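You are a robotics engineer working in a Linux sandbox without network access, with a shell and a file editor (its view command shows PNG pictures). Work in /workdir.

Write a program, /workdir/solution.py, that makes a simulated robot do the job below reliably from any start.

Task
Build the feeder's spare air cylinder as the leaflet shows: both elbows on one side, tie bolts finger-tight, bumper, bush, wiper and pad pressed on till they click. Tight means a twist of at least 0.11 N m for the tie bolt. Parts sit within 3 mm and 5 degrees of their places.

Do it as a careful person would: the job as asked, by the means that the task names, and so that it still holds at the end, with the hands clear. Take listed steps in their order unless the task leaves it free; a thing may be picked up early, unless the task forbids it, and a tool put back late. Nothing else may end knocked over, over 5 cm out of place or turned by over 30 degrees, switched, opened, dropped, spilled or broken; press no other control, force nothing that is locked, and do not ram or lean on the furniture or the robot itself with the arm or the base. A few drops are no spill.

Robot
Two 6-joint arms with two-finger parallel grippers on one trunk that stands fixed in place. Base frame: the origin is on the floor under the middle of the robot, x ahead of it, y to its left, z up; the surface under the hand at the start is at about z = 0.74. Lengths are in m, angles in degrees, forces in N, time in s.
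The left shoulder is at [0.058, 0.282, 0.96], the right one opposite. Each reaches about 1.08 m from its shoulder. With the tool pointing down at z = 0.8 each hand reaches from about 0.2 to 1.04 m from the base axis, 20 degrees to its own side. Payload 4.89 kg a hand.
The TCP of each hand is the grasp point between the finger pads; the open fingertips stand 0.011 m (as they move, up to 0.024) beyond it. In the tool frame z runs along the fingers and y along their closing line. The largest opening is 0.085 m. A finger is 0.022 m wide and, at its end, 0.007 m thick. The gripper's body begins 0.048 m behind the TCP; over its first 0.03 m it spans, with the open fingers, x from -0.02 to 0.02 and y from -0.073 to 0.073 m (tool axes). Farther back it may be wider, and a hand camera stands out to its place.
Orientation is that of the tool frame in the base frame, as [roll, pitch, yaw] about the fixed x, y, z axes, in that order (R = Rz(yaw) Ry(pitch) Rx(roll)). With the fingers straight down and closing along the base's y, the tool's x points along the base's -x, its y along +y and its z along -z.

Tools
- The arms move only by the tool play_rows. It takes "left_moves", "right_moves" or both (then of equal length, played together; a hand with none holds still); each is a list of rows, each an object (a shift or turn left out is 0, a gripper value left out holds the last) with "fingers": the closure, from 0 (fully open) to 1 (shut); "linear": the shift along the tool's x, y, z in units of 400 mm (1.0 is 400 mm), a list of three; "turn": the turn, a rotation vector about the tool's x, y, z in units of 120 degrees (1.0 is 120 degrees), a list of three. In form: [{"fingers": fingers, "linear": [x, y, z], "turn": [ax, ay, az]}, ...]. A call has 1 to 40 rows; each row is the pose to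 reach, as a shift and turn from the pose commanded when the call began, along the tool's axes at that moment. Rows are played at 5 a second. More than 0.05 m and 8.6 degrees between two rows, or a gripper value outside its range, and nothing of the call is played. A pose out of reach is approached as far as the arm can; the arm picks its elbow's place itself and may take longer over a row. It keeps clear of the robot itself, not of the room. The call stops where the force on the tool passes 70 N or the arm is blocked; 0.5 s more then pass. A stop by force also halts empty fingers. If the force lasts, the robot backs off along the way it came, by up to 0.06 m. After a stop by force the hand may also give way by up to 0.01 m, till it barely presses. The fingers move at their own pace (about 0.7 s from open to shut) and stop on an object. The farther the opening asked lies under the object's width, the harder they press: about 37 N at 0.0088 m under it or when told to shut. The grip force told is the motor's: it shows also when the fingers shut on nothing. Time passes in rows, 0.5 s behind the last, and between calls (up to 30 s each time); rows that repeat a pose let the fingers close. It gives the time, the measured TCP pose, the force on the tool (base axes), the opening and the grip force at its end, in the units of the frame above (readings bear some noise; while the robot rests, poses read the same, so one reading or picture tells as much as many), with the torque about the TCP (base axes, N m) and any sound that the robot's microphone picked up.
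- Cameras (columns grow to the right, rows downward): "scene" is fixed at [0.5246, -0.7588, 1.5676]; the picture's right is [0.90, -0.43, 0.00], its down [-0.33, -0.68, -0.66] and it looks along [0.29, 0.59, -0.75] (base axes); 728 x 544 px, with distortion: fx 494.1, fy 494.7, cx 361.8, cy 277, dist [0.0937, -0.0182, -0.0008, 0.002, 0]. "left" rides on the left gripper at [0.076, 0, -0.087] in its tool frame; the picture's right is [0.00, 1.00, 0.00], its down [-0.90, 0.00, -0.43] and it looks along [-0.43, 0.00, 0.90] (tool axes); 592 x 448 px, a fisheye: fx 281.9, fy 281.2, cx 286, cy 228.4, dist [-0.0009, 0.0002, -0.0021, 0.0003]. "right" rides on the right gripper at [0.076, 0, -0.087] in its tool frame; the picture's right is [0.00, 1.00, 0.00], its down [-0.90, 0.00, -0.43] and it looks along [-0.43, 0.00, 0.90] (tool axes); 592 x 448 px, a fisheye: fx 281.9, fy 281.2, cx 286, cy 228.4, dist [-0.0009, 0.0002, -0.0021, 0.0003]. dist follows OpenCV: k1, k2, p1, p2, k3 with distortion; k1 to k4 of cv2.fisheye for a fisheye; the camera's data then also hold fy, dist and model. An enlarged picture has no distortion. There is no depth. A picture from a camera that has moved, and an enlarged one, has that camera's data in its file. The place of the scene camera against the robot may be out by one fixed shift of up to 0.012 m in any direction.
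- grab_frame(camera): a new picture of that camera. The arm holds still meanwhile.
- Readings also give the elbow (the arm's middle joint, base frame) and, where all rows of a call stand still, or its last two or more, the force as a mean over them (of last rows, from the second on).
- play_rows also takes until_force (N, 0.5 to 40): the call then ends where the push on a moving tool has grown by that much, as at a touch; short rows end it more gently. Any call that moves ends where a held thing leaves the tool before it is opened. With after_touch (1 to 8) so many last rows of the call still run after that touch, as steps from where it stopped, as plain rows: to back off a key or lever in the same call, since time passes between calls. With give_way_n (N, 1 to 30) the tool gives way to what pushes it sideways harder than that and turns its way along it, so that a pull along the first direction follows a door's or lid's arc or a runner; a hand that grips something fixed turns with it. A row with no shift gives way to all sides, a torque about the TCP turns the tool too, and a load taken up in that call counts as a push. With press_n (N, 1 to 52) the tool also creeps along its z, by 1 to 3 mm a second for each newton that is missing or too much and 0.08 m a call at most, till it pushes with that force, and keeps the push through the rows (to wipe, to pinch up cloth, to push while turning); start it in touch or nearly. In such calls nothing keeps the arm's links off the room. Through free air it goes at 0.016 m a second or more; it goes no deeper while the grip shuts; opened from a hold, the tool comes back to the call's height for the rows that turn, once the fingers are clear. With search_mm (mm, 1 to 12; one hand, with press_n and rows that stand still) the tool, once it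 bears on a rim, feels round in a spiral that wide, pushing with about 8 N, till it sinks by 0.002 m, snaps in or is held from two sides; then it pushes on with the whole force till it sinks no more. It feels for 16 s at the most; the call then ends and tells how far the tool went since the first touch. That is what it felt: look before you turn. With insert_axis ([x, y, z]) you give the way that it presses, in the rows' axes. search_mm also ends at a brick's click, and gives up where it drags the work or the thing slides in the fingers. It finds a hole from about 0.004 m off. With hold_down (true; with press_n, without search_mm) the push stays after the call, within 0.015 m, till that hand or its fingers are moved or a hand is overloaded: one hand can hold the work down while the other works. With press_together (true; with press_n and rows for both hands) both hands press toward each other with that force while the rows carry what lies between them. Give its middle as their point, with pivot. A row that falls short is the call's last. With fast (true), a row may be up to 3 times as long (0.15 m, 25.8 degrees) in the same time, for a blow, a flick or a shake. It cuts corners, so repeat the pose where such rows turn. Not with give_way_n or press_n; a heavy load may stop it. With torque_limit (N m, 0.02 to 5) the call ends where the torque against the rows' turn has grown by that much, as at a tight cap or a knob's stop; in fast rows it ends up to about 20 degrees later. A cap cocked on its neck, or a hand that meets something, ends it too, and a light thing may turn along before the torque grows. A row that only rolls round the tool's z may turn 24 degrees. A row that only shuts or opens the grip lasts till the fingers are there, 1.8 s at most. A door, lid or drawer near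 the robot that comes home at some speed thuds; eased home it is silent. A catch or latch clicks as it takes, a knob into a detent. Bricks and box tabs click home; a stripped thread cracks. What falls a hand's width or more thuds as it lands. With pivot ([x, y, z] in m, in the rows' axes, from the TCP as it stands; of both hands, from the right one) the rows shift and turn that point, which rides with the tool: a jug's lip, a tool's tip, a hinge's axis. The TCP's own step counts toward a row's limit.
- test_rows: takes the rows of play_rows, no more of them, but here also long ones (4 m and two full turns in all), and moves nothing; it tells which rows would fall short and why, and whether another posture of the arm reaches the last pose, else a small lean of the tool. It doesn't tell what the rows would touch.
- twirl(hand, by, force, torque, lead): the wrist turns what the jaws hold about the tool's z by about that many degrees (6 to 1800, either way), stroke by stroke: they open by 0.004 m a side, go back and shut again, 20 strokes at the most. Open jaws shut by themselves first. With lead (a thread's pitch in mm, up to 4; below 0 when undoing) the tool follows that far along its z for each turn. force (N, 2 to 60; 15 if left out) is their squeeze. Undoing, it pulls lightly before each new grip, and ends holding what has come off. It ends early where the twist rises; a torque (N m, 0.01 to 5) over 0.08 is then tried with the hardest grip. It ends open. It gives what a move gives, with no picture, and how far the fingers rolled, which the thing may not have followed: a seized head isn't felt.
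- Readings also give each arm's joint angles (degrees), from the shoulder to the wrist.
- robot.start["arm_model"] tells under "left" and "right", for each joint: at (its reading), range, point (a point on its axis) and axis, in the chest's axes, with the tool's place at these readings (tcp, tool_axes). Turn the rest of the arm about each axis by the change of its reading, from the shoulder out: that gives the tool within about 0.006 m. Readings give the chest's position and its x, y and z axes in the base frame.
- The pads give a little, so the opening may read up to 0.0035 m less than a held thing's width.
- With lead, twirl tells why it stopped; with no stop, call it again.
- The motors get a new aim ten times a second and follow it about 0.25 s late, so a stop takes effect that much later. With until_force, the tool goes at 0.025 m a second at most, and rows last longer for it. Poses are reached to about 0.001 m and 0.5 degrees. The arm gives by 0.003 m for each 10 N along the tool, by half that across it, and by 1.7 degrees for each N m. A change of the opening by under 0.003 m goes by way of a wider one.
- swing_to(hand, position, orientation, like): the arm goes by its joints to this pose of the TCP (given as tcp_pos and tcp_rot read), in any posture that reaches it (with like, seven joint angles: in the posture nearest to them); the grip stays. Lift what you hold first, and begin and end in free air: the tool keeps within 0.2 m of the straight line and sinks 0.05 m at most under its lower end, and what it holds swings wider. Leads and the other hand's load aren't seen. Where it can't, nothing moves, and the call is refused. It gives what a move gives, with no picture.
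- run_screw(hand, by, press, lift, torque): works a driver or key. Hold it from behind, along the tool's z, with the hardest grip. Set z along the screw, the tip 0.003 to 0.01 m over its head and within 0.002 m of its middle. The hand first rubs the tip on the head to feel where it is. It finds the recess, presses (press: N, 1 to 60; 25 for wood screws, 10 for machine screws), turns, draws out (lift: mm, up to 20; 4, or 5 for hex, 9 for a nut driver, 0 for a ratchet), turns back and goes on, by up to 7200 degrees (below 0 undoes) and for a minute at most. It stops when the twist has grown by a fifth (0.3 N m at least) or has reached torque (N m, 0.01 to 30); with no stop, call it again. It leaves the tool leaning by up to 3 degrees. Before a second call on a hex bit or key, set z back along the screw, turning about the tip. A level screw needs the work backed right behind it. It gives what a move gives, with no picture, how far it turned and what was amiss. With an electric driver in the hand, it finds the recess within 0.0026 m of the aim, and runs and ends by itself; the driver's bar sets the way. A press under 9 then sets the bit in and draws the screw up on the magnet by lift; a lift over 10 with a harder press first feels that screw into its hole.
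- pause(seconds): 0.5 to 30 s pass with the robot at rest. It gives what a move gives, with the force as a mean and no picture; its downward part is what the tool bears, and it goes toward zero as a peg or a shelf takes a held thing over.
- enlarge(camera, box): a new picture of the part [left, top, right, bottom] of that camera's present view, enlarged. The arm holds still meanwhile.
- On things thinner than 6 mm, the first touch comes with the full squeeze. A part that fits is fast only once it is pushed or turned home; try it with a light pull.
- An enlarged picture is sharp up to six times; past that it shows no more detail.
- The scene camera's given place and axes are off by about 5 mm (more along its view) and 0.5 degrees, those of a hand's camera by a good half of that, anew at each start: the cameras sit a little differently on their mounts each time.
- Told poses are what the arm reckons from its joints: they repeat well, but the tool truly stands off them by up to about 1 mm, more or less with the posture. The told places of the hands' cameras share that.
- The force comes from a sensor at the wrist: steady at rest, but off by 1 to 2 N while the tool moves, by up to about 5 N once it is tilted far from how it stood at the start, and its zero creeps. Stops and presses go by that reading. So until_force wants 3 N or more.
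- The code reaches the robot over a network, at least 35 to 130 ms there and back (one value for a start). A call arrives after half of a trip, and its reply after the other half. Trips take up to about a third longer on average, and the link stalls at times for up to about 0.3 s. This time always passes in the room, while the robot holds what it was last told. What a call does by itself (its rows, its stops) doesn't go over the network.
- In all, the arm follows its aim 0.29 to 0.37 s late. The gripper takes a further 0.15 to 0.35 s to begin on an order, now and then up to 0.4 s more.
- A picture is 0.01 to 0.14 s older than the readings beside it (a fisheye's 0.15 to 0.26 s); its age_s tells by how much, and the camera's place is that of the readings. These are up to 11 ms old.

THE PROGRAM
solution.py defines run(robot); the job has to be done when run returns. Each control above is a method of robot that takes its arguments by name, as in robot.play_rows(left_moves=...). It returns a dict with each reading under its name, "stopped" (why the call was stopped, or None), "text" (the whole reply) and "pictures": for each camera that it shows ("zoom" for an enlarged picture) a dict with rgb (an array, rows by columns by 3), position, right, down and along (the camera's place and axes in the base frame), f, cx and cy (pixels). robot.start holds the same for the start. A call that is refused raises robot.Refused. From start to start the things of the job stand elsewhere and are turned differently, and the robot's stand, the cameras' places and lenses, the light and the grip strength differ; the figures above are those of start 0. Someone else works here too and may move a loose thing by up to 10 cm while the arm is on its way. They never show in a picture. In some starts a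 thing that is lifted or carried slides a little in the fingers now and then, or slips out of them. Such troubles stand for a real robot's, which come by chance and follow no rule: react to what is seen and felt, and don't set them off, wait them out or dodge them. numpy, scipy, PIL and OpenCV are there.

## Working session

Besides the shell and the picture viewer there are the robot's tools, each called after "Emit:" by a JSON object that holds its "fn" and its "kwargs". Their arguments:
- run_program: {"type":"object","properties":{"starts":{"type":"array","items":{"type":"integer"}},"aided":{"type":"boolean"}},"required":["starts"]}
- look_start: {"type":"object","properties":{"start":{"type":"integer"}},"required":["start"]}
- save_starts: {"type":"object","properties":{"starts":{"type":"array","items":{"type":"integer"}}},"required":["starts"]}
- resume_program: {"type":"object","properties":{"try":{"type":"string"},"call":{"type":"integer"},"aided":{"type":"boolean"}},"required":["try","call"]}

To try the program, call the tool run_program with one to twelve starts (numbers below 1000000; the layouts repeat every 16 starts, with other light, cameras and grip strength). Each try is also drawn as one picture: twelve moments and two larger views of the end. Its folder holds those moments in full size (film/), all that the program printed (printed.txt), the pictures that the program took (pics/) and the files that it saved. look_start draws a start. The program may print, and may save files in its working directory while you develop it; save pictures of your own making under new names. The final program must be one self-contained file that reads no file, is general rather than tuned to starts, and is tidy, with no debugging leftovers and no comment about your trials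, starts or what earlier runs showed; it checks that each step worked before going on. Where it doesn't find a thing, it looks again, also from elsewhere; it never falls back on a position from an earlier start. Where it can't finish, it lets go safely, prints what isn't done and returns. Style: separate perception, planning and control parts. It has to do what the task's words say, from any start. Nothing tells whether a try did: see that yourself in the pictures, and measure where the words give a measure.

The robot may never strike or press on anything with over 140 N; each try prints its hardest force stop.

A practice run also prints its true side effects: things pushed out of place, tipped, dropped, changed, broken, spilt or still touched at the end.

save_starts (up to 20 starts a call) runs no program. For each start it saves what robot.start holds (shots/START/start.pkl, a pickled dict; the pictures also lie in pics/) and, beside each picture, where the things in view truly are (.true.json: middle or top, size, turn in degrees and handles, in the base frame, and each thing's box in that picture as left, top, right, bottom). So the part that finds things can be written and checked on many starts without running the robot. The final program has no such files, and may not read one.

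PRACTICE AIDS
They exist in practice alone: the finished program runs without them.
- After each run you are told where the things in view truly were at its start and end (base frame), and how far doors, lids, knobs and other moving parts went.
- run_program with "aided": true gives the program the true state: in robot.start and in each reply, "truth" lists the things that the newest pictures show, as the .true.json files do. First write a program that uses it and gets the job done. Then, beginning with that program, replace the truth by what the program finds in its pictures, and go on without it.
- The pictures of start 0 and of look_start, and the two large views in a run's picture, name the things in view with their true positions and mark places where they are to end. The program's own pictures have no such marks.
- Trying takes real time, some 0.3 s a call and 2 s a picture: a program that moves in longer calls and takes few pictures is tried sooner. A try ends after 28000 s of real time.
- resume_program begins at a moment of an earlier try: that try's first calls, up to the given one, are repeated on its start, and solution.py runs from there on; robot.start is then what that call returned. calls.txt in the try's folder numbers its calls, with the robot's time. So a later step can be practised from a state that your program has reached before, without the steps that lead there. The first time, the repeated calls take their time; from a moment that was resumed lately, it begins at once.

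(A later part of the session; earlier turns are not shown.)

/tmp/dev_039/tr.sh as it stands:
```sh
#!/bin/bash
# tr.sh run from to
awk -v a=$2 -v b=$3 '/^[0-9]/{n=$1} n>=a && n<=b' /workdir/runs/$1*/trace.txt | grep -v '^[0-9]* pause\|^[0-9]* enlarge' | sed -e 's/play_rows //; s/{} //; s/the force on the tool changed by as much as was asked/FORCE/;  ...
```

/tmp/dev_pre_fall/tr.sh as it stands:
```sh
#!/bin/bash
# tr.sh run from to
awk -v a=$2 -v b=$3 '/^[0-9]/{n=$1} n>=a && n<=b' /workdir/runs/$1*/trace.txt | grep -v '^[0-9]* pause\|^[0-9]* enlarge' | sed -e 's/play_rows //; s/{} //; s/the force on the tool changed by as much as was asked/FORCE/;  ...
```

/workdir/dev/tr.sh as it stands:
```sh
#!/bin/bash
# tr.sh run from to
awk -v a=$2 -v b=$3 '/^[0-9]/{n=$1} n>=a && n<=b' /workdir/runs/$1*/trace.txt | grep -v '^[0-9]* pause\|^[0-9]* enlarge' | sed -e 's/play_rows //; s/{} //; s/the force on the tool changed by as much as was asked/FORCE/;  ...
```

View /workdir/runs/047_start122/film.png

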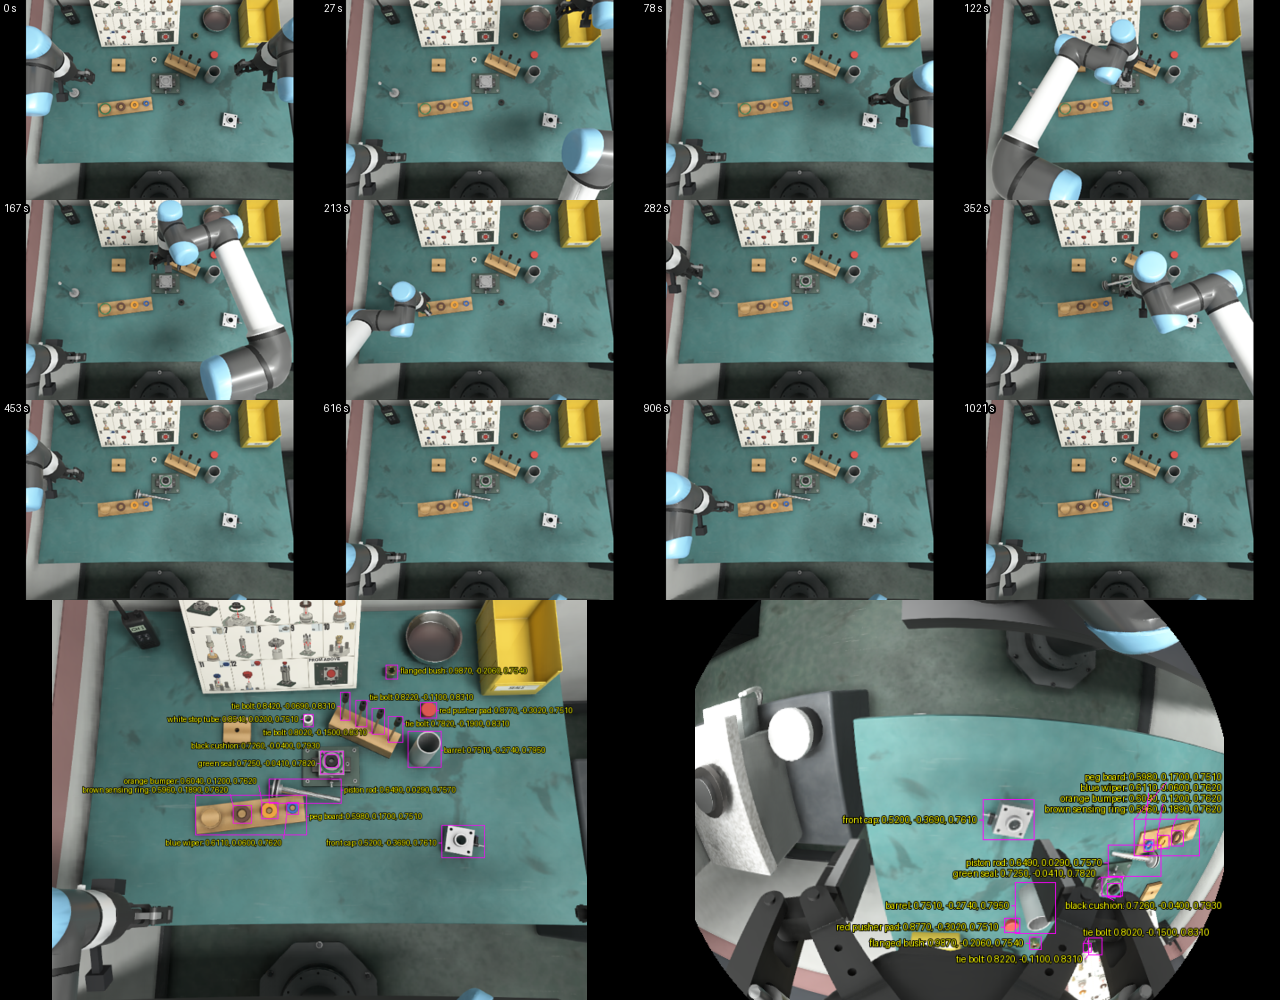

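```bash
cd /workdir; dev/tr.sh 047_start122 139 145 330; dev/tr.sh 047_start122 194 203 330; cat dev/e_plan.py
```

```text
## [139]  seen piston rod l [30. 25. -0.] d=[0.89 0.37 0.18] r=[-0.  -0.  -0.2] 0.84
140 l n=1 t=287.4 [0.6686, 0.4265, 0.9621] [-179.9, 24.9, -149.8] F[0.0, -0.7, 0.9] T[0.03, 0.05, 0.03] o=0.0301 g=0.0 
141 {'uf': 4.5} l n=10 t=290.1 [0.6688, 0.4268, 0.9251] [-179.9, 24.9, -150.3] F[0.2, -1.2, 0.7] T[0.11, 0.07, 0.06] o=0.0301 g=0.0 
142 l n=1 t=291.4 [0.6688, 0.4268, 0.9251] [-179.9, 24.9, -150.4] F[0.2, -0.7, 0.5] T[0.06, 0.07, 0.04] o=0.0157 g=26.0 
143 {'uf': 12} l n=8 t=293.6 [0.6684, 0.427, 0.9598] [-179.9, 24.9, -150.4] F[0.0, -1.1, -3.4] T[0.11, 0.01, 0.03] o=0.0157 g=26.1 
144 l n=16 t=297.6 [0.7218, -0.0401, 1.0112] [179.5, 24.5, 149.2] F[-1.0, -0.7, 0.5] T[0.1, -0.09, 0.06] o=0.0 g=20.9 heard: thud | stopped in row 16: the held thing left the tool (sync)
## [144] PRINT Trying again: the piston rod left the fingers.
145 l n=1 t=298.9 [0.7219, -0.04, 1.0109] [179.5, 24.5, 149.3] F[-1.0, -0.5, 0.1] T[0.07, -0.11, 0.04] o=0.0239 g=0.1 
194 l n=1 t=429.9 [0.7077, 0.0571, 0.8311] [179.8, -0.1, 80.0] F[-0.3, -0.3, 0.9] T[0.02, -0.06, 0.0] o=0.0275 g=0.0 
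195 l n=8 t=432.2 [0.7104, 0.0115, 0.8972] [179.9, -20.1, 94.0] F[0.2, -0.2, 0.5] T[-0.02, 0.02, 0.0] o=0.0275 g=0.0 
## [197]  seen piston rod l [-86. -20.   0.] d=[ 0.17 -0.15 -0.69] r=[0.01 0.   0.  ] 0.9
198 l n=2 t=434.7 [0.7109, 0.0123, 0.8772] [179.9, -20.1, 94.1] F[0.2, -0.2, 0.8] T[-0.02, 0.0, 0.01] o=0.0275 g=0.0 
199 {'uf': 4.5} l n=20 t=439.4 [0.711, 0.0123, 0.7987] [179.9, -20.1, 94.0] F[0.4, 0.1, 0.6] T[-0.05, 0.03, 0.02] o=0.0275 g=0.1 
200 l n=1 t=440.7 [0.7111, 0.0123, 0.7989] [179.9, -20.1, 94.0] F[0.7, 0.2, 0.9] T[-0.04, 0.03, 0.0] o=0.0157 g=26.4 
201 {'uf': 12} l n=8 t=443.0 [0.7109, 0.0125, 0.834] [179.9, -20.0, 94.0] F[0.2, -0.6, -2.8] T[-0.01, -0.01, -0.02] o=0.0157 g=25.9 
202 l n=18 t=445.6 [0.7131, -0.0039, 0.9267] [179.9, 3.2, 113.9] F[-0.8, -0.3, 0.5] T[0.07, -0.13, 0.0] o=0.0 g=20.6 heard: thud | stopped in row 10: the held thing left the tool (sync)
## [202] PRINT Trying again: the piston rod left the fingers.
203 l n=1 t=447.1 [0.7134, -0.0049, 0.9269] [-179.7, 2.9, 113.9] F[-0.8, 0.2, 0.2] T[-0.01, -0.12, 0.0] o=0.0239 g=0.1 


# ======================================================================================
# Planning
# ======================================================================================

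HOVER = 0.018            # gap under a carried part while it is measured over the assembly
PRISING_OPENING = 0.03
LONG_STROKE = (30, 0.003)      # on a bolt's head: the turn to either side, and the height over the usual grip
FIRM_STROKE = (18, -0.007)     # more of the pads on the head gives more twist, but less room to turn
UNDER_PAD = {BUSH: (50, (0, 0, 0.003)), WIPER: (55, (-0.002, 0, 0))}      # tilts and offsets that miss the pad's rim


class ArmModel:
    """Where an arm's links lie for a tool pose, with the elbow up."""

    def __init__(self, model, chest):
        points = np.array(model["point"]) + chest
        across, wrist_axis, roll_axis = (np.array(model["axis"][k]) for k in (1, 5, 6))

        def in_plane(v):
            return np.linalg.norm(v - (v @ across) * across)

        self.base = points[0]
        self.upper, self.fore = in_plane(points[3] - points[1]), in_plane(points[4] - points[3])
        self.offset = (points[5] - self.base) @ across
        self.wrist = abs((points[6] - points[5]) @ wrist_axis)
        self.tool = abs((np.array(model["tcp"]) + chest - points[5]) @ roll_axis)

    def posture(self, tool):
        """Spare reach, the last joint's angle and the links as (end, end, radius); None if out of reach."""
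        wrist = tool.p - self.tool * tool.axis
        x, y, _ = wrist - self.base
        if np.hypot(x, y) < 0.2:
            return None
        bearing = np.arctan2(y, x) - np.arcsin(self.offset / np.hypot(x, y))
        ahead, left, _ = about_z(np.degrees(bearing)).T
        inward = left * np.sign(self.offset)
        knuckle = unit(np.cross(tool.axis, left))
        bend = wrist - self.wrist * knuckle
        end = bend - self.offset * left
        forward, rise = (end - self.base) @ ahead, end[2] - self.base[2]
        far = np.hypot(forward, rise)
        spare = self.upper + self.fore - far
        roll = np.degrees(np.arctan2(np.cross(-knuckle, tool.R[:, 0]) @ tool.axis, -knuckle @ tool.R[:, 0]))
        if spare < 0.003 or forward < 0.16 or abs(tool.axis @ left) > 0.85 or abs(roll) > 168:
            return None
        lift = np.arctan2(rise, forward) + np.arccos((self.upper ** 2 + far ** 2 - self.fore ** 2) / (2 * self.upper * far))
        elbow = self.base + self.upper * (np.cos(lift) * ahead + np.sin(lift) * UP)
        links = [(tool.p - 0.13 * tool.axis, wrist - 0.02 * tool.axis, 0.042),
                 (wrist, bend - 0.02 * knuckle, 0.047),
                 (bend, end - 0.015 * inward, 0.05),
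                 (end, elbow, 0.052),
                 (elbow + 0.02 * inward, elbow + 0.15 * inward, 0.07),
                 (elbow + 0.138 * inward, self.base + 0.138 * inward, 0.065)]
        return spare, roll, links

    def within_reach(self, tool, spare=0.008):
        """The pose, drawn level towards the middle of the arm's range as far as it has to be."""
        way = unit((tool.p - self.base) * [1, 1, 0])
        way *= -1 if np.linalg.norm((tool.p - self.base)[:2]) > 0.58 else 1
        for pull in np.arange(0, 0.25, 0.005):
            posture = self.posture(tool.shifted(pull * way))
            if posture and posture[0] >= spare:
                return tool.shifted(pull * way)
        return None

    def angles(self, tool):
        """Yaw, tilt and roll, with the yaw counted on the side where the last joint has it."""
        angles, (x, y, _) = tool_angles(tool.R), tool.p - self.tool * tool.axis - self.base
        bearing = np.degrees(np.arctan2(y, x) - np.arcsin(self.offset / max(np.hypot(x, y), 0.2)))
        return np.r_[bearing + wrapped(angles[0] - bearing), angles[1:]]

    def between(self, start, goal, step=0.04, turn=7.0):
        """Poses from just after start to goal; a thing that is upright at both ends stays so."""
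        first, last = self.angles(start), self.angles(goal)
        count = int(max(np.linalg.norm(goal.p - start.p) / step, np.linalg.norm(last - first) / turn)) + 1
        return [Frame(start.p + s * (goal.p - start.p), tool_turn(*(first + s * (last - first))))
                for s in np.arange(1, count + 1) / count]


def box_distances(points, boxes):
    gaps = np.maximum(np.maximum(boxes[:, None, :, 0] - points, points - boxes[:, None, :, 1]), 0)
    return np.sqrt((gaps ** 2).sum(-1).min(1, initial=1.0))


def line_distance(points, a, b):
    along = np.clip((points - a) @ (b - a) / ((b - a) @ (b - a)), 0, 1)
    return np.sqrt(((points - a - along[:, None] * (b - a)) ** 2).sum(1).min(initial=1.0))


HAND_FITTINGS = np.array([[(0.064, 0.099), (-0.021, 0.021), (-0.116, -0.082)],
                          [(0.03, 0.07), (-0.012, 0.012), (-0.128, -0.1)],
                          [(-0.055, -0.03), (-0.019, 0.019), (-0.121, -0.082)],
                          [(-0.034, 0.034), (-0.034, 0.034), (-0.13, -0.094)]])


def grip_point(part, tilt):
    """Where the part's foot lies in the tool frame when it is held upright with that tilt."""
    sine = np.sin(np.radians(tilt))
    crossing = 0.011 * np.sin(np.radians(np.clip(2 * tilt, -90, 90)))
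    rise = part.grip * MM + 0.011 * abs(sine) - crossing * sine
    return np.array([crossing, 0, fingertip(part.width * MM - 0.001)]) - rise * tool_turn(0, tilt)[2]


def tool_for(part, frame, yaw, tilt):
    """The tool's pose that holds the part where it is, with yaw and tilt in the part's own axes."""
    if part is SEAL:
        turn = tool_turn(0, 0, tilt)
        wall = np.array([0, -0.026 * np.sign(tilt), 0.0])
        return frame @ upright([0, 0, 0], yaw) @ Frame(wall - turn[:, 2] * fingertip(0.013), turn)
    turn = frame.R @ tool_turn(yaw, tilt)
    return Frame(frame.p - turn @ grip_point(part, tilt), turn)


def lift_for(part):
    """How far a part is lifted straight up before it is carried off."""
    return 0.06 if part in BOLTS else 0.035


def stroke_poses(bolt, seat, grasp, stroke):
    """The poses on the bolt's head at the start, in the middle and at the end of a stroke."""
    swing, rise = stroke
    return [tool_for(bolt, seat.shifted(rise * UP), grasp.yaw + turn, grasp.tilt) for turn in (swing, 0, -swing)]


def prising_pose(frame, yaw, side, away, rise):
    """The pose that puts one slanting fingertip away and rise (mm) from the middle of the seal's foot."""
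    turn = tool_turn(0, 0, 40 * side)
    finger = np.array([0, -side * PRISING_OPENING / 2, fingertip(PRISING_OPENING)])
    return frame @ upright([0, 0, 0], yaw) @ Frame(np.array([0, -side * away, rise]) * MM - turn @ finger, turn)


def prised(frame, yaw, side):
    """Where the seal lies once that finger has lifted one side of it onto the peg."""
    return downhill((frame @ upright([0, 0, 0], yaw)).nudged([0, 0.006 * side, 0.001, -np.radians(10) * side, 0, 0]))


@dataclass(frozen=True)
class Grasp:
    """A way to come at a part: yaw and tilt in its own axes, and the offset from the usual grip, turned by yaw."""
    hand: str
    yaw: float
    tilt: float
    opening: float
    cost: float = 0.0
    offset: tuple = (0.0, 0.0, 0.0)

    def tool(self, part, frame):
        return tool_for(part, frame @ upright([0, 0, 0], self.yaw) @ upright(self.offset), 0, self.tilt)

    def raised(self, frame, height):
        """The same grasp of a part at that frame, with the hand higher."""
        return replace(self, offset=tuple(self.offset + max(height, 0.0) * (frame.R @ about_z(self.yaw))[2]))


def tip_level(part, tool):
    """The height of the fingers' lowest corner when they are shut on the part."""
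    return tool.p[2] + fingertip(part.width * MM - 0.001) * tool.R[2, 2] - 0.011 * abs(tool.R[2, 0])


def overlap(part, frame, tool):
    """How far the fingers reach below the top of the part."""
    return part.shape.levels(frame)[1] - tip_level(part, tool)


def waist_grasp(hand, part, tilt):
    """A grasp with the ends of the pads on the part's axis, and with a level closing line if the part leans."""
    waist = 0.07 if part is ROD else min((part.grip + 15.6) * MM, part.shape.height - 0.006)
    pads = tool_for(part, upright([0, 0, 0]), 0, tilt).to_world((fingertip(part.width * MM) - 0.011) * UP)
    return Grasp(hand, 180 * (tilt < 0), tilt, part.width * MM + 0.011, offset=tuple(waist * UP - pads))


def resting(part, spot, heading, lean):
    """The frame of a part that lies on the spot, leaning towards the heading."""
    turn = Rotation.from_euler("ZY", [heading, lean], degrees=True).as_matrix()
    frame = Frame(spot - turn[:, 2] * part.shape.height / 2, turn)
    return frame.shifted((spot[2] - part.shape.levels(frame)[0]) * UP)


def cheapest(grasps):
    return min((grasp for grasp in grasps if grasp and np.isfinite(grasp.cost)), key=lambda grasp: grasp.cost, default=None)


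class Planner:
    """Chooses grasps, viewpoints and routes that are within reach and clear of everything known."""

    YAWS = np.arange(-180, 180, 15)

    def __init__(self, start, bench):
        self.arms = {hand: ArmModel(start["arm_model"][hand], np.array(start["chest position"])) for hand in HANDS}
        self.bench = bench

    def rest(self, hand):
        base = self.arms[hand].base
        return Frame(np.array([base[0] + 0.3, 0.3 if hand == "left" else -0.48, self.bench.height + 0.36]), tool_turn(0, 0))

    def lookout(self, hand, x, y):
        """A pose high over the bench from where the camera sees all round (x, y)."""
        place = np.array([np.clip(x, 0.45, 0.88), np.clip(y, -0.45, 0.38), self.bench.height + 0.35])
        return self.arms[hand].within_reach(Frame(place, tool_turn(0, 5 if x > 0.8 else 0)))

    def viewpoints(self, hand, point):
        """Poses from which the camera looks at the point from different sides and distances."""
        points, side = self.obstacles(hand), 1 if hand == "right" else -1
        for yaw, tilt, nearest in ((0, 35, 0.17), (-70, 0, 0.17), (-70, -10, 0.3), (0, -15, 0.32), (110, -10, 0.3), (100, 0, 0.17)):
            turn = tool_turn(yaw * side, tilt)
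            for far in np.arange(nearest, 0.45, 0.03):
                pose = self.arms[hand].within_reach(Frame(point - turn @ (CAMERA_PLACE + far * CAMERA_LOOK), turn))
                if pose and min(self.clearance(hand, pose, FULL_OPENING, points)) > 0.04:
                    yield pose
                    break

    def obstacles(self, hand, *without):
        """Points on all that this hand has to keep clear of, the other arm at rest included."""
        other = HANDS[1 - HANDS.index(hand)]
        rest = self.rest(other)
        ball = unit(box_surface(np.array([(-1.0, 1.0)] * 3), 0.8))
        links = self.arms[other].posture(rest)[2] + [(rest.p + 0.05 * UP, rest.p + 0.1 * UP, 0.09)]
        skin = [centre + radius * ball for a, b, radius in links for centre in np.linspace(a, b, 6)]
        return np.vstack([self.bench.points(*without)] + skin)

    def clearance(self, hand, tool, opening, points, load=None, room=True):
        """Least gaps of the fingertips and of all the rest to the points and, with room, to bench and wall."""
        posture = self.arms[hand].posture(tool)
        if posture is None:
            return -1.0, -1.0
        floor, wall = (self.bench.height, self.bench.wall) if room else (-np.inf, np.inf)
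        boxes = np.vstack([Gripper(opening).boxes, HAND_FITTINGS])
        near = tool.to_local(points[((points - (tool.p - 0.05 * tool.axis)) ** 2).sum(1) < 0.17 ** 2])
        over_floor = tool.p[2] + (boxes * tool.R[2][:, None]).min(2).sum(1) - floor
        off_wall = wall - tool.p[1] - (boxes * tool.R[1][:, None]).max(2).sum(1)
        gaps = np.min([box_distances(near, boxes), over_floor, off_wall], axis=0)
        tips = np.isin(np.arange(len(boxes)), (0, 1, 5, 6))
        rest = [gaps[~tips].min()]
        for a, b, radius in posture[2]:
            near = points[((points > np.minimum(a, b) - 0.11) & (points < np.maximum(a, b) + 0.11)).all(1)]
            rest.append(min(line_distance(near, a, b), min(a[2], b[2]) - floor, wall - max(a[1], b[1])) - radius)
        if load:
            shape, frame = load[0], tool @ load[1]
            local = frame.to_local(points)
            beside = np.maximum(np.hypot(local[:, 0], local[:, 1]) - shape.span, 0)
            rest.append(np.hypot(beside, np.maximum(np.abs(local[:, 2] - shape.height / 2) - shape.height / 2, 0)).min())
        return gaps[tips].min(), min(rest)

    def column_cost(self, hand, tool, opening, points, rise):
        """The cost of coming straight down to a pose from rise above it; infinite if that can't be done."""
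        postures = [self.arms[hand].posture(tool.shifted(h * UP)) for h in (0, rise)]
        if None in postures:
            return np.inf
        tips, rest = 1.0, 1.0
        for h in np.linspace(0, rise, int(rise / 0.04) + 2):
            gaps = self.clearance(hand, tool.shifted(h * UP), opening, points)
            tips, rest = min(tips, gaps[0]), min(rest, gaps[1])
            if tips < 0.0015 or rest < 0.004:
                return np.inf
        spare = min(posture[0] for posture in postures)
        return (max(0, 1 - tips / 0.005) + 3 * max(0, 1 - rest / 0.025) ** 2 + 6 * max(0, 1 - rest / 0.008)
                + 2 * max(0, 1 - spare / 0.04) ** 2 + 0.5 * (postures[0][1] / 150) ** 2 + self._rod_cost(hand, tool, opening, points))

    def _rod_cost(self, hand, tool, opening, points):
        """The loose rod falls at a touch, so it is given more room than other things."""
        if ROD not in self.bench.loose():
            return 0.0
        near = points[np.linalg.norm((points - self.bench.places[ROD].p)[:, :2], axis=1) < 0.026]
        gap = min(self.clearance(hand, tool, opening, near, room=False))
        return 5 * max(0, 1 - gap / 0.03) ** 2

    def best_yaw(self, part, frame, grasp, yaws, rise):
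        """The grasp turned to the cheapest of the yaws, or of all yaws if none are given."""
        def best_of(choices):
            return cheapest(replace(turned, cost=grasp.cost + self.column_cost(grasp.hand, turned.tool(part, frame), grasp.opening, points, rise))
                            for turned in (replace(grasp, yaw=yaw) for yaw in choices))

        points = self.obstacles(grasp.hand, part)
        best = best_of(yaws or self.YAWS)
        if not yaws and (best is None or best.cost > grasp.cost + 1.5):
            best = cheapest([best, best_of(self.YAWS + 5), best_of(self.YAWS + 10)])
        return best

    def taking(self, hand, part, frame, tilt, yaws=None):
        """The best way to take the part from that frame."""
        if part is SEAL:
            high_side = [-90 * np.sign(tilt)] if frame.lean > 4 else yaws
            return self.best_yaw(part, frame.shifted(0.004 * UP), Grasp(hand, 0, tilt, 0.018), high_side, lift_for(part))
        if part is CAP:
            yaws = yaws or [0, 180]
        best = self.best_yaw(part, frame, Grasp(hand, 0, tilt, part.width * MM + 0.014), yaws, lift_for(part))
        higher = 0.006 if part is ROD else min(0.006, 0.25 * (part.face.height - part.grip) * MM)
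        for offset in [(0, 0, higher)] + [(-0.009, 0, 0), (-0.009, 0, higher), (-0.016, 0, higher)] * (part is CAP):
            if best is None or best.cost > 2.5:
                cramped = Grasp(hand, 0, tilt, part.width * MM + 0.008, 1.0, offset)
                best = cheapest([best, self.best_yaw(part, frame, cramped, yaws, lift_for(part))])
        return best

    def picking_up(self, hand, part, frame, tilt, lean):
        """The best way to take a fallen part so that it can be put on the bench with that lean."""
        grasp = waist_grasp(hand, part, tilt)
        for place in (frame, resting(part, self.bench.height * UP, 0, lean)):
            grasp = grasp.raised(place, self.bench.height + 0.002 - tip_level(part, grasp.tool(part, place)))
        yaws = [grasp.yaw] if frame.lean < OVERTURNED or part is CAP else None
        spare = frame.to_world(part.grip * MM * UP)[2] - tip_level(part, grasp.tool(part, frame)) - 0.003
        for height in np.arange(0, max(spare, MM) if frame.lean < OVERTURNED else MM, 0.002):
            best = self.best_yaw(part, frame, grasp.raised(frame, height), yaws, lift_for(part))
            if best:
                return replace(best, cost=best.cost + self._across(hand, frame))
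        return None

    def still_clear(self, part, frame, grasp):
        """Whether a chosen grasp keeps off other things now that the part has been measured."""
        tool = grasp.tool(part, frame).shifted(0.004 * UP)
        return min(self.clearance(grasp.hand, tool, grasp.opening, self.obstacles(grasp.hand, part))) > 0.001

    def fitting(self, hand, part, tilt, **changes):
        """The best way to hold the part at its seat; changes apply to the usual grasp."""
        seat = self.bench.seat(part).shifted((0.014 if part is SEAL else 0.003) * UP)
        yaws = [yaw for yaw in ([0, 180] if part is CAP else self.YAWS) if abs(wrapped(yaw + seat.heading)) < 110]
        grasp = replace(Grasp(hand, 0, tilt, part.width * MM + 0.007), **changes)
        return self.best_yaw(part, seat, grasp, yaws, part.entry * MM + HOVER)

    def regripping(self, part, above):
        """The best way to grip a fitted part again, past one that sits above it."""
        opening = max(part.width, above.width) * MM + 0.01
        ways = [UNDER_PAD[part]] if above is PAD else [(tilt, (0, 0, 0)) for tilt in part.tilts]
        return cheapest(self.fitting(hand, part, tilt, opening=opening, offset=offset, cost=0.4 * rank)
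                        for hand in HANDS for rank, (tilt, offset) in enumerate(ways))

    def _across(self, hand, frame):
        return 5 * max(0.0, -frame.p[1] * np.sign(self.arms[hand].base[1]))

    def transfer(self, part, frame):
        """The best pair of grasps, at the frame and at the part's seat, as (cost, take, fit)."""
        best = (np.inf, None, None)
        if frame.lean > TOPPLED:
            for take in filter(None, (self.picking_up(hand, part, frame, 45, 0) for hand in HANDS if part.slender)):
                fit = self.fitting(take.hand, part, take.tilt, offset=take.offset)
                if fit and take.cost + fit.cost < best[0]:
                    best = (take.cost + fit.cost, take, fit)
            return best
        for rank, tilt in enumerate(part.tilts):
            for hand in sorted(HANDS, key=lambda hand: self._across(hand, frame)):
                handicap = 0.4 * rank + self._across(hand, frame)
                fit = handicap + 1.0 < best[0] and self.fitting(hand, part, tilt)
                take = fit and self.taking(hand, part, frame, tilt, [fit.yaw] if part is CAP else None)
                if take and take.cost + fit.cost + handicap < best[0]:
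                    best = (take.cost + fit.cost + handicap, take, fit)
        return best

    def free_spots(self, hand, part, lean=0):
        """Places on the bare bench where the part may be put down, handiest first."""
        (near, far), (right, left) = self.bench.edges
        x, y = np.mgrid[near + 0.08:far - 0.2:0.03, right + 0.1:left - 0.15:0.03]
        spots = np.c_[x.ravel(), y.ravel()]
        room = cKDTree(self.bench.points(part)[:, :2]).query(spots)[0]
        handy = np.array([0.62, 0.6 * self.arms[hand].base[1]])
        order = np.argsort(np.linalg.norm(spots - handy, axis=1) - 2 * np.minimum(room, 0.13))
        needed = np.hypot(part.shape.span, part.shape.height / 2 * (lean == 90)) + 0.03
        return [np.r_[spots[k], self.bench.height] for k in order if room[k] > needed]

    def _handy(self, part, place):
        """Whether there is room to go on with a part that has been put down there."""
        if place.lean > TOPPLED and not part.slender:
            onward = cheapest(self.picking_up(hand, part, place, place.lean - 45, place.lean - 90) for hand in HANDS)
        else:
            onward = self.transfer(part, place)[1]
        return onward is not None and onward.cost < (2.5 if place.lean > TOPPLED else 1.5)

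    def putting_down(self, part, grasp, lean=0):
        """Where, on the bare bench, a part held with that grasp can be put with that lean."""
        headings = self.YAWS[::2] if lean == 90 else self.bench.fixture.heading + np.array([0, 45, -45] if part is CAP else [0])
        yaws = [180 * (grasp.tilt < 0)] if lean == 90 else [grasp.yaw] if part is CAP else None
        for spot in self.free_spots(grasp.hand, part, lean)[:60]:
            places = [resting(part, spot, heading, lean) for heading in headings]
            puts = [self.best_yaw(part, place.shifted(0.004 * UP * (part is SEAL)), grasp, yaws, lift_for(part)) for place in places]
            for put, place in sorted((pair for pair in zip(puts, places) if pair[0]), key=lambda pair: pair[0].cost):
                if self._handy(part, place):
                    return place @ upright([0, 0, 0], put.yaw - grasp.yaw)
        return None

    def detour(self, part, frame):
        """A way to move a part that cannot be fitted from where it is, as (take, new frame).

        A fallen part is turned upright by quarter turns, and first moved as it lies if there is no room for that.
        """
        for lean in range(90 * (part.slender and frame.lean > TOPPLED), int(frame.lean) + 50, 90):
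            takes = [self.picking_up(hand, part, frame, tilt, lean) for hand in HANDS for tilt in range(-165, 181, 15)
                     if frame.lean > 12 and part is not SEAL and max(abs(abs(tilt) - frame.lean), abs(abs(tilt) - lean)) < 65]
            for hand in HANDS if frame.lean < TOPPLED else ():
                for take in filter(None, (self.taking(hand, part, frame, tilt) for tilt in (part.tilts if part is SEAL else (0, 15, 30, 45)))):
                    takes.append(replace(take, cost=take.cost + abs(take.tilt) / 40 + self._across(hand, frame)))
            for take in sorted(filter(None, takes), key=lambda take: take.cost)[:4]:
                place = self.putting_down(part, take, lean)
                if place:
                    return take, place
        return None

    def prising(self, frame):
        """The best side from which to lift the seal's edge onto its peg; the tilt's sign tells the finger."""
        hand = min(HANDS, key=lambda hand: self._across(hand, frame))
        points, grasps = self.obstacles(hand, SEAL, PEG_BOARD), []
        for yaw in self.YAWS:
            for tilt in SEAL.tilts:
                side = np.sign(tilt)
                cost = self.column_cost(hand, prising_pose(frame, yaw, side, 38, 0), PRISING_OPENING, points, 0.03)
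                take = np.isfinite(cost) and self.taking(hand, SEAL, prised(frame, yaw, side), tilt)
                grasps.append(take and Grasp(hand, yaw, tilt, PRISING_OPENING, cost + take.cost))
        return cheapest(grasps)

    def turning(self, bolt):
        """The grasp, in the middle of a stroke, whose fingers close across the way to the rod."""
        seat = self.bench.seat(bolt)
        x, y = BOLT_PLACES[BOLTS.index(bolt)]
        yaw = wrapped(np.degrees(np.arctan2(y, x)) + seat.heading, 180) - seat.heading
        grasps = []
        for hand in HANDS:
            points = self.obstacles(hand, bolt, ROD)
            for tilt in (0, 3):
                grasp = Grasp(hand, yaw, tilt, 0.021)
                cost = sum(self.column_cost(hand, pose, grasp.opening, points, 0.005)
                           for stroke in (LONG_STROKE, FIRM_STROKE) for pose in stroke_poses(bolt, seat, grasp, stroke)[::2])
                grasps.append(replace(grasp, cost=cost + 2 * tilt))
        return cheapest(grasps)

    def route(self, hand, start, goal, opening, load=None):
        """Poses from start to goal, by way of a roomy place if there is no direct way."""
        path = self._hop(hand, start, goal, opening, load)
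        if path is None:
            roomy = Frame(np.array([0.6, 0.7 * self.arms[hand].base[1], self.bench.height + 0.4]), goal.R)
            hops = [self._hop(hand, *ends, opening, load) for ends in ((start, roomy), (roomy, goal))]
            path = None if None in hops else hops[0] + hops[1]
        return path

    def _hop(self, hand, start, goal, opening, load):
        """Poses from start to goal: up, across and down, as low as is clear of things."""
        points, arm, wanted = self.obstacles(hand), self.arms[hand], 0.035
        lowest = max(start.p[2], goal.p[2])
        best = (0.004, None)
        for level in np.arange(lowest, max(lowest, self.bench.height + 0.46) + 0.01, 0.03):
            over = [pose.shifted((level - pose.p[2]) * UP) for pose in (start, goal)]
            legs = [arm.between(start, over[0]), arm.between(*over), arm.between(over[1], goal)]
            path = [arm.within_reach(pose, 0.004) for leg in legs for pose in leg]
            if any(pose is None for pose in path):
                continue
            gap = wanted
            for k, pose in enumerate(path):
                plumb = any(np.linalg.norm((pose.p - end.p)[:2]) < 1e-4 for end in (start, goal))
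                if not plumb or len(legs[0]) - 1 <= k < len(legs[0]) + len(legs[1]):
                    gap = min(gap, *self.clearance(hand, pose, opening, points, load))
                if gap <= best[0]:
                    break
            if gap >= wanted:
                return path
            if gap > best[0] + 0.001:
                best = (gap, path)
        return best[1]
```

```bash
cd /workdir; cat dev/f6.py; cat dev/t7.py | head -40; sed -n 1,200p dev/b_shape.py
```

```text
# why fallen poses fail
exec(open('/workdir/dev/t7.py').read())
rng=np.random.default_rng(int(sys.argv[1])); T=time.time(); runs=sorted(r.split('/')[-1] for r in glob.glob('/workdir/runs/039_*'))
CASES=[(BOLTS[0],88),(BOLTS[1],88),(BOLTS[2],88),(BOLTS[3],88),(ROD,96),(TUBE,90),(BARREL,90),(BUSH,79),(BUSH,180),(PAD,180),(PAD,56)]
F=[]; N=0
while time.time()-T<float(sys.argv[2]):
  for part,lean in CASES:
    r=runs[rng.integers(len(runs))]; b,P=ld(r); N+=1
    if part not in b.places: continue
    o=b.places[part].p
    for p in LEAFLET_ORDER[:LEAFLET_ORDER.index(part)]: b.places[p]=b.seat(p); b.fitted.add(p)
    tree=cKDTree(b.points(part)[:,:2])
    while 1:
        c=o+(b.fixture.p-o)*rng.uniform(0,1)+np.r_[rng.normal(0,.09,2),0]; c[2]=.74
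        f=resting(part,c,rng.uniform(0,360),lean)
        gap=tree.query(f.to_world(part.shape.skin)[:,:2])[0].min()
        if gap>.002 and in_boxes(c[:2],[b.edges]): break
    b.places[part]=f
    if P.transfer(part,f)[1] or P.detour(part,f): continue
    takes=[(h[0],t,round(g.cost,1)) for h in HANDS for t in range(-135,181,45) if abs(abs(t)-f.lean)<65 for g in [P.picking_up(h,part,f,t,90)] if g]
    w=f.to_world((part.grip*MM+waist_grasp('left',part,90).offset[2])*UP)
    near=min(((np.linalg.norm((fr.to_world(t.shape.skin)-w)[:,:2],axis=1).min(),t.name) for t,fr in b.places.items() if t is not part))
    print(r,part.name,lean,w[:2].round(3),'head',round(f.heading),'near',round(near[0]*1000),near[1],'clutter',round(np.linalg.norm((b.clutter-w)[:,:2],axis=1).min()*1000),takes,flush=True)
    F.append((r,part.name,f.p,f.R))
pickle.dump(F,open(f'/tmp/f6_{sys.argv[1]}.pkl','wb')); print('total',N)
exec(open('/workdir/dev/lib.py').read())
TH={t.name:t for t in (FIXTURE,*RACKS,*LEAFLET_ORDER)}
def ld(r):
    n=int(r.split('start')[-1]); st=pickle.load(open(f'/workdir/shots/{n%16}/start.pkl','rb'))
    M=pickle.load(open('/workdir/runs/'+r+'/map.pkl','rb')); b=Bench(.74); b.edges=M['edges']; b.clutter=M['clutter']; b.places={TH[k]:Frame(*f) for k,f in M['places'].items()}
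    return b,Planner(st,b)


def in_boxes(points, boxes):
    inside = np.zeros(points.shape[:-1], bool)
    for box in boxes:
        inside |= ((points > box[:, 0]) & (points < box[:, 1])).all(-1)
    return inside


def box_surface(box, spacing):
    ticks = [np.linspace(low, high, int((high - low) / spacing) + 2) for low, high in box]
    grid = np.stack(np.meshgrid(*ticks), -1).reshape(-1, 3)
    return grid[~in_boxes(grid, [box + np.array([1e-6, -1e-6])])]


class Shape:
    """A thing as a turned profile (r, z; anticlockwise) and boxes, given in mm.

    Its origin is the middle of its foot. The first box is its main block, holes (x, y, z, r) are
    circles on faces that look up, and marks (r, z) are lines round its wall. Its stout portion lies
    within bulk of the point heart.
    """

    def __init__(self, profile, boxes=(), holes=(), marks=()):
        self.profile = np.array(profile, float) * MM
        self.boxes = np.array(boxes, float).reshape(-1, 3, 2) * MM
        self.radius, self.height = self.profile.max(0)
        widest = self.profile[self.profile[:, 0] > 0.6 * self.radius, 1]
        self.heart = (widest.min() + widest.max()) / 2 * UP
        self.bulk, self.extent = np.hypot(self.radius, np.ptp(widest) / 2), np.inf
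        self.reversible = sorted(profile) == sorted((r, round(self.height / MM - z, 3)) for r, z in profile)
        self.section = np.zeros((int(self.height / 1e-4) + 3, int(self.radius / 1e-4) + 3), np.uint8)
        cv2.fillPoly(self.section, [np.round(self.profile / 1e-4).astype(np.int32)], 1)
        self.section = cv2.erode(self.section, np.ones((3, 3), np.uint8))
        sides = list(zip(self.profile, np.roll(self.profile, -1, axis=0)))
        self.walls = [(a[0], a[1], b[1]) for a, b in sides if a[0] == b[0] and b[1] - a[1] > 2 * MM]
        edges = list(self._rims()) + list(self._box_edges()) + list(self._holes(holes)) + list(self._marks(marks))
        self.edges = [np.vstack(column) for column in zip(*edges)]
        skin = [self._circle(r, z, int(r / (0.6 * MM)) + 1)[0] for a, b in sides
                for r, z in np.linspace(a, b, int(np.linalg.norm(b - a) / (5 * MM)) + 1, endpoint=False)
                if np.linalg.norm(b - a) > 1.5 * MM]
        self.skin = np.vstack(skin + [box_surface(box, 6 * MM) for box in self.boxes])
        self.span = np.hypot(self.skin[:, 0], self.skin[:, 1]).max()

    @staticmethod
    def _circle(r, z, count):
        a = np.linspace(0, 2 * np.pi, count, endpoint=False)
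        outward = np.c_[np.cos(a), np.sin(a), 0 * a]
        return r * outward + z * UP, outward

    def _rims(self):
        """Edges as (points, tangents, normals of the face on one side, normals of the other)."""
        normals = unit(np.roll(self.profile, -1, axis=0) - self.profile)[:, ::-1] * [1, -1]
        for (r, z), before, after in zip(self.profile, np.roll(normals, 1, axis=0), normals):
            if r > 0:
                points, out = self._circle(r, z, int(14 + 2 * r / MM))
                yield points, np.cross(UP, out), before[0] * out + before[1] * UP, after[0] * out + after[1] * UP

    def _holes(self, holes):
        for x, y, z, r in np.array(holes, float).reshape(-1, 4) * MM:
            points, out = self._circle(r, z, 24)
            yield points + [x, y, 0], np.cross(UP, out), 0 * out + UP, 0 * out - UP

    def _marks(self, marks):
        for r, z in np.array(marks, float).reshape(-1, 2) * MM:
            points, out = self._circle(r, z, 60)
            yield points, np.cross(UP, out), out, 0 * out

    def _box_edges(self):
        for (_, half_x), (_, half_y), (low, high) in self.boxes[:1]:
            half = np.array([half_x, half_y, 0])
            for side in range(4):
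                out, along, _ = about_z(90 * side).T
                run = np.linspace(-0.94, 0.94, 24)[:, None] * half * along
                rise = np.linspace(low + 2 * MM, high - 2 * MM, 8)[:, None] * UP
                for points, *directions in ((half * out + run + high * UP, along, out, UP),
                                            (half * out + run + low * UP, along, out, -UP),
                                            (half * (out + along) + rise, UP, out, along)):
                    yield (points, *(0 * points + d for d in directions))

    def levels(self, frame):
        """The heights of its lowest and highest points at that frame."""
        heights = frame.to_world(self.skin)[:, 2]
        return heights.min(), heights.max()

    def contains(self, points):
        r = np.round(np.hypot(points[..., 0], points[..., 1]) / 1e-4).astype(int)
        z = np.round(points[..., 2] / 1e-4).astype(int)
        rows, columns = self.section.shape
        inside = (z >= 0) & (self.section[np.clip(z, 0, rows - 1), np.minimum(r, columns - 1)] > 0)
        return inside | in_boxes(points, self.boxes)

    def outline(self, eye):
        """Points and tangents of the edges that face eye, and which of them are contours."""
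        points, tangents, first, second = self.edges
        facing = [((eye - points) * normals).sum(1) > 0 for normals in (first, second)]
        shown = facing[0] | facing[1]
        found = [(points[shown], tangents[shown], (facing[0] ^ facing[1])[shown])]
        away, bearing = np.hypot(eye[0], eye[1]), np.arctan2(eye[1], eye[0])
        for r, low, high in self.walls:
            if away > 1.5 * r:
                z = np.linspace(low + 0.5 * MM, high - 0.5 * MM, int(np.clip((high - low) / MM, 4, 70)))
                for a in (bearing - np.arccos(r / away), bearing + np.arccos(r / away)):
                    line = np.c_[r * np.cos(a) + 0 * z, r * np.sin(a) + 0 * z, z]
                    found.append((line, 0 * line + UP, np.ones(len(z), bool)))
        columns = [np.concatenate(column) for column in zip(*found)]
        return [column[np.linalg.norm(columns[0] - self.heart, axis=1) < self.extent] for column in columns]

    def portion(self, beyond):
        """The same shape with no edges but those of its stout portion and that far beyond it."""
        portion = copy(self)
        portion.extent = self.bulk + beyond
        return portion


def ring_shape(inner, outer, height, lead=1.0, edge=0.4):
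    return Shape([(inner + lead, 0), (outer - edge, 0), (outer, edge), (outer, height - edge),
                  (outer - edge, height), (inner + lead, height), (inner, height - lead), (inner, lead)])


def block_shape(length, width, height):
    return Shape([(0, 0), (2, 0), (2, 2), (0, 2)], [(-length / 2, length / 2, -width / 2, width / 2, 0, height)])


@dataclass(frozen=True)
class Face:
    """The level face by which a thing is known from above: a ring, or a rectangle; in mm."""
    colour: str
    height: float
    inner: float = 0
    outer: float = np.inf
    sides: tuple = (np.inf, np.inf)

    @property
    def size(self):
        return min(self.outer, np.hypot(*self.sides) / 2)

    @property
    def headings(self):
        if np.isfinite(self.outer):
            return [0.0]
        return np.arange(0, 90 if self.sides[0] == self.sides[1] else 180, np.degrees(6 / self.size))

    def covers(self, x, y):
        r = np.hypot(x, y)
        return (r >= self.inner) & (r <= self.outer) & (abs(x) <= self.sides[0] / 2) & (abs(y) <= self.sides[1] / 2)

    def points(self):
        x, y = np.mgrid[-self.size:self.size:25j, -self.size:self.size:25j]
        return np.dstack([x, y, 0 * x + self.height])[self.covers(x, y)] * MM


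@dataclass(frozen=True, eq=False)
class Thing:
    name: str
    shape: Shape
    face: Face
    foot: float        # height of its foot over the bench where it is laid out; all heights in mm


@dataclass(frozen=True, eq=False)
class Part(Thing):
    width: float       # across the place where it is gripped
    grip: float        # height of the fingers' lowest point over its foot
    tilts: tuple       # tilts of the hand that keep it clear of the rod, best first
    seat: float        # height of its foot over the bench when fitted
    entry: float       # height over the seat at which it first meets the assembly
    clicks: bool = False

    @property
    def slender(self):
        return self.shape.height > 5 * self.shape.radius


BOLT_PLACES = [(24, 24), (-24, -24), (24, -24), (-24, 24)]

FIXTURE = Thing("fixture", Shape(
    [(0, 40), (24.6, 40), (24.6, 49), (23.6, 50), (17.5, 50), (16.5, 49), (16.5, 47), (0, 47)],
    boxes=[(-33, 33, -33, 33, 12, 40), (-55, 55, -76, 76, 0, 12), (-18, 18, -49, 49, 12, 26),
           (-62, -33, -6, 6, 21, 33), (-47, -37, -26, 0, 22, 32)],
    holes=[(x, y, 40, 4.0) for x, y in BOLT_PLACES]), Face("slate", 12, 52, sides=(110, 152)), 0)
PEG_BOARD = Thing("peg board", block_shape(280, 72, 12), Face("wood", 12, sides=(280, 72)), 0)
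HOLDER = Thing("bolt holder", block_shape(180, 56, 50), Face("wood", 50, sides=(180, 56)), 0)
STAND = Thing("piston stand", block_shape(72, 72, 16), Face("wood", 16, 7, sides=(72, 72)), 0)
RACKS = (PEG_BOARD, HOLDER, STAND)
HOLDER_HOLES = (-67.5, -22.5, 22.5, 67.5)

ANY_TILT, SLANTED = (0, 15, 25, 35, 5, -3, -8), (45, 41, 49)

SEAL = Part("green seal", ring_shape(25.1, 29.5, 5, 0.8), Face("green", 5, 25.1, 29.5), 18, 6.8, 0, (7, -7), 40, 12)
CUSHION = Part("black cushion", ring_shape(6, 16, 12), Face("black", 12, 0, 16), 0, 32, 4, ANY_TILT, 47, 3)
ROD = Part("piston rod", Shape(
    [(0, 0), (4.6, 0), (5.6, 1), (5.6, 9), (23.5, 9), (24.5, 10), (24.5, 13.8), (24.5, 20.4), (24.5, 24), (23.5, 25),
     (12, 25), (12, 32), (11, 33), (8, 33), (8, 185), (6, 187), (0, 187)]),
    Face("grey", 25, 12, 24.5), 0, 16, 158, (25, 15, 35, 0, 45), 50, 9)
RING = Part("brown sensing ring", ring_shape(12.5, 22, 8), Face("brown", 8, 13, 22), 18, 44, 1, SLANTED, 75, 162)
BUMPER = Part("orange bumper", ring_shape(8.4, 20, 8), Face("orange", 8, 9, 20), 18, 40, 1, SLANTED, 83, 154, True)
TUBE = Part("white stop tube", ring_shape(8.5, 13.5, 22), Face("grey", 22, 9, 13.5), 0, 27, 3, SLANTED, 91, 146)
BARREL = Part("barrel", ring_shape(25, 28.5, 110, 1.2), Face("grey", 110, 25, 28.5), 0, 57, 76, SLANTED, 45, 192)
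CAP = Part("front cap", Shape(
```

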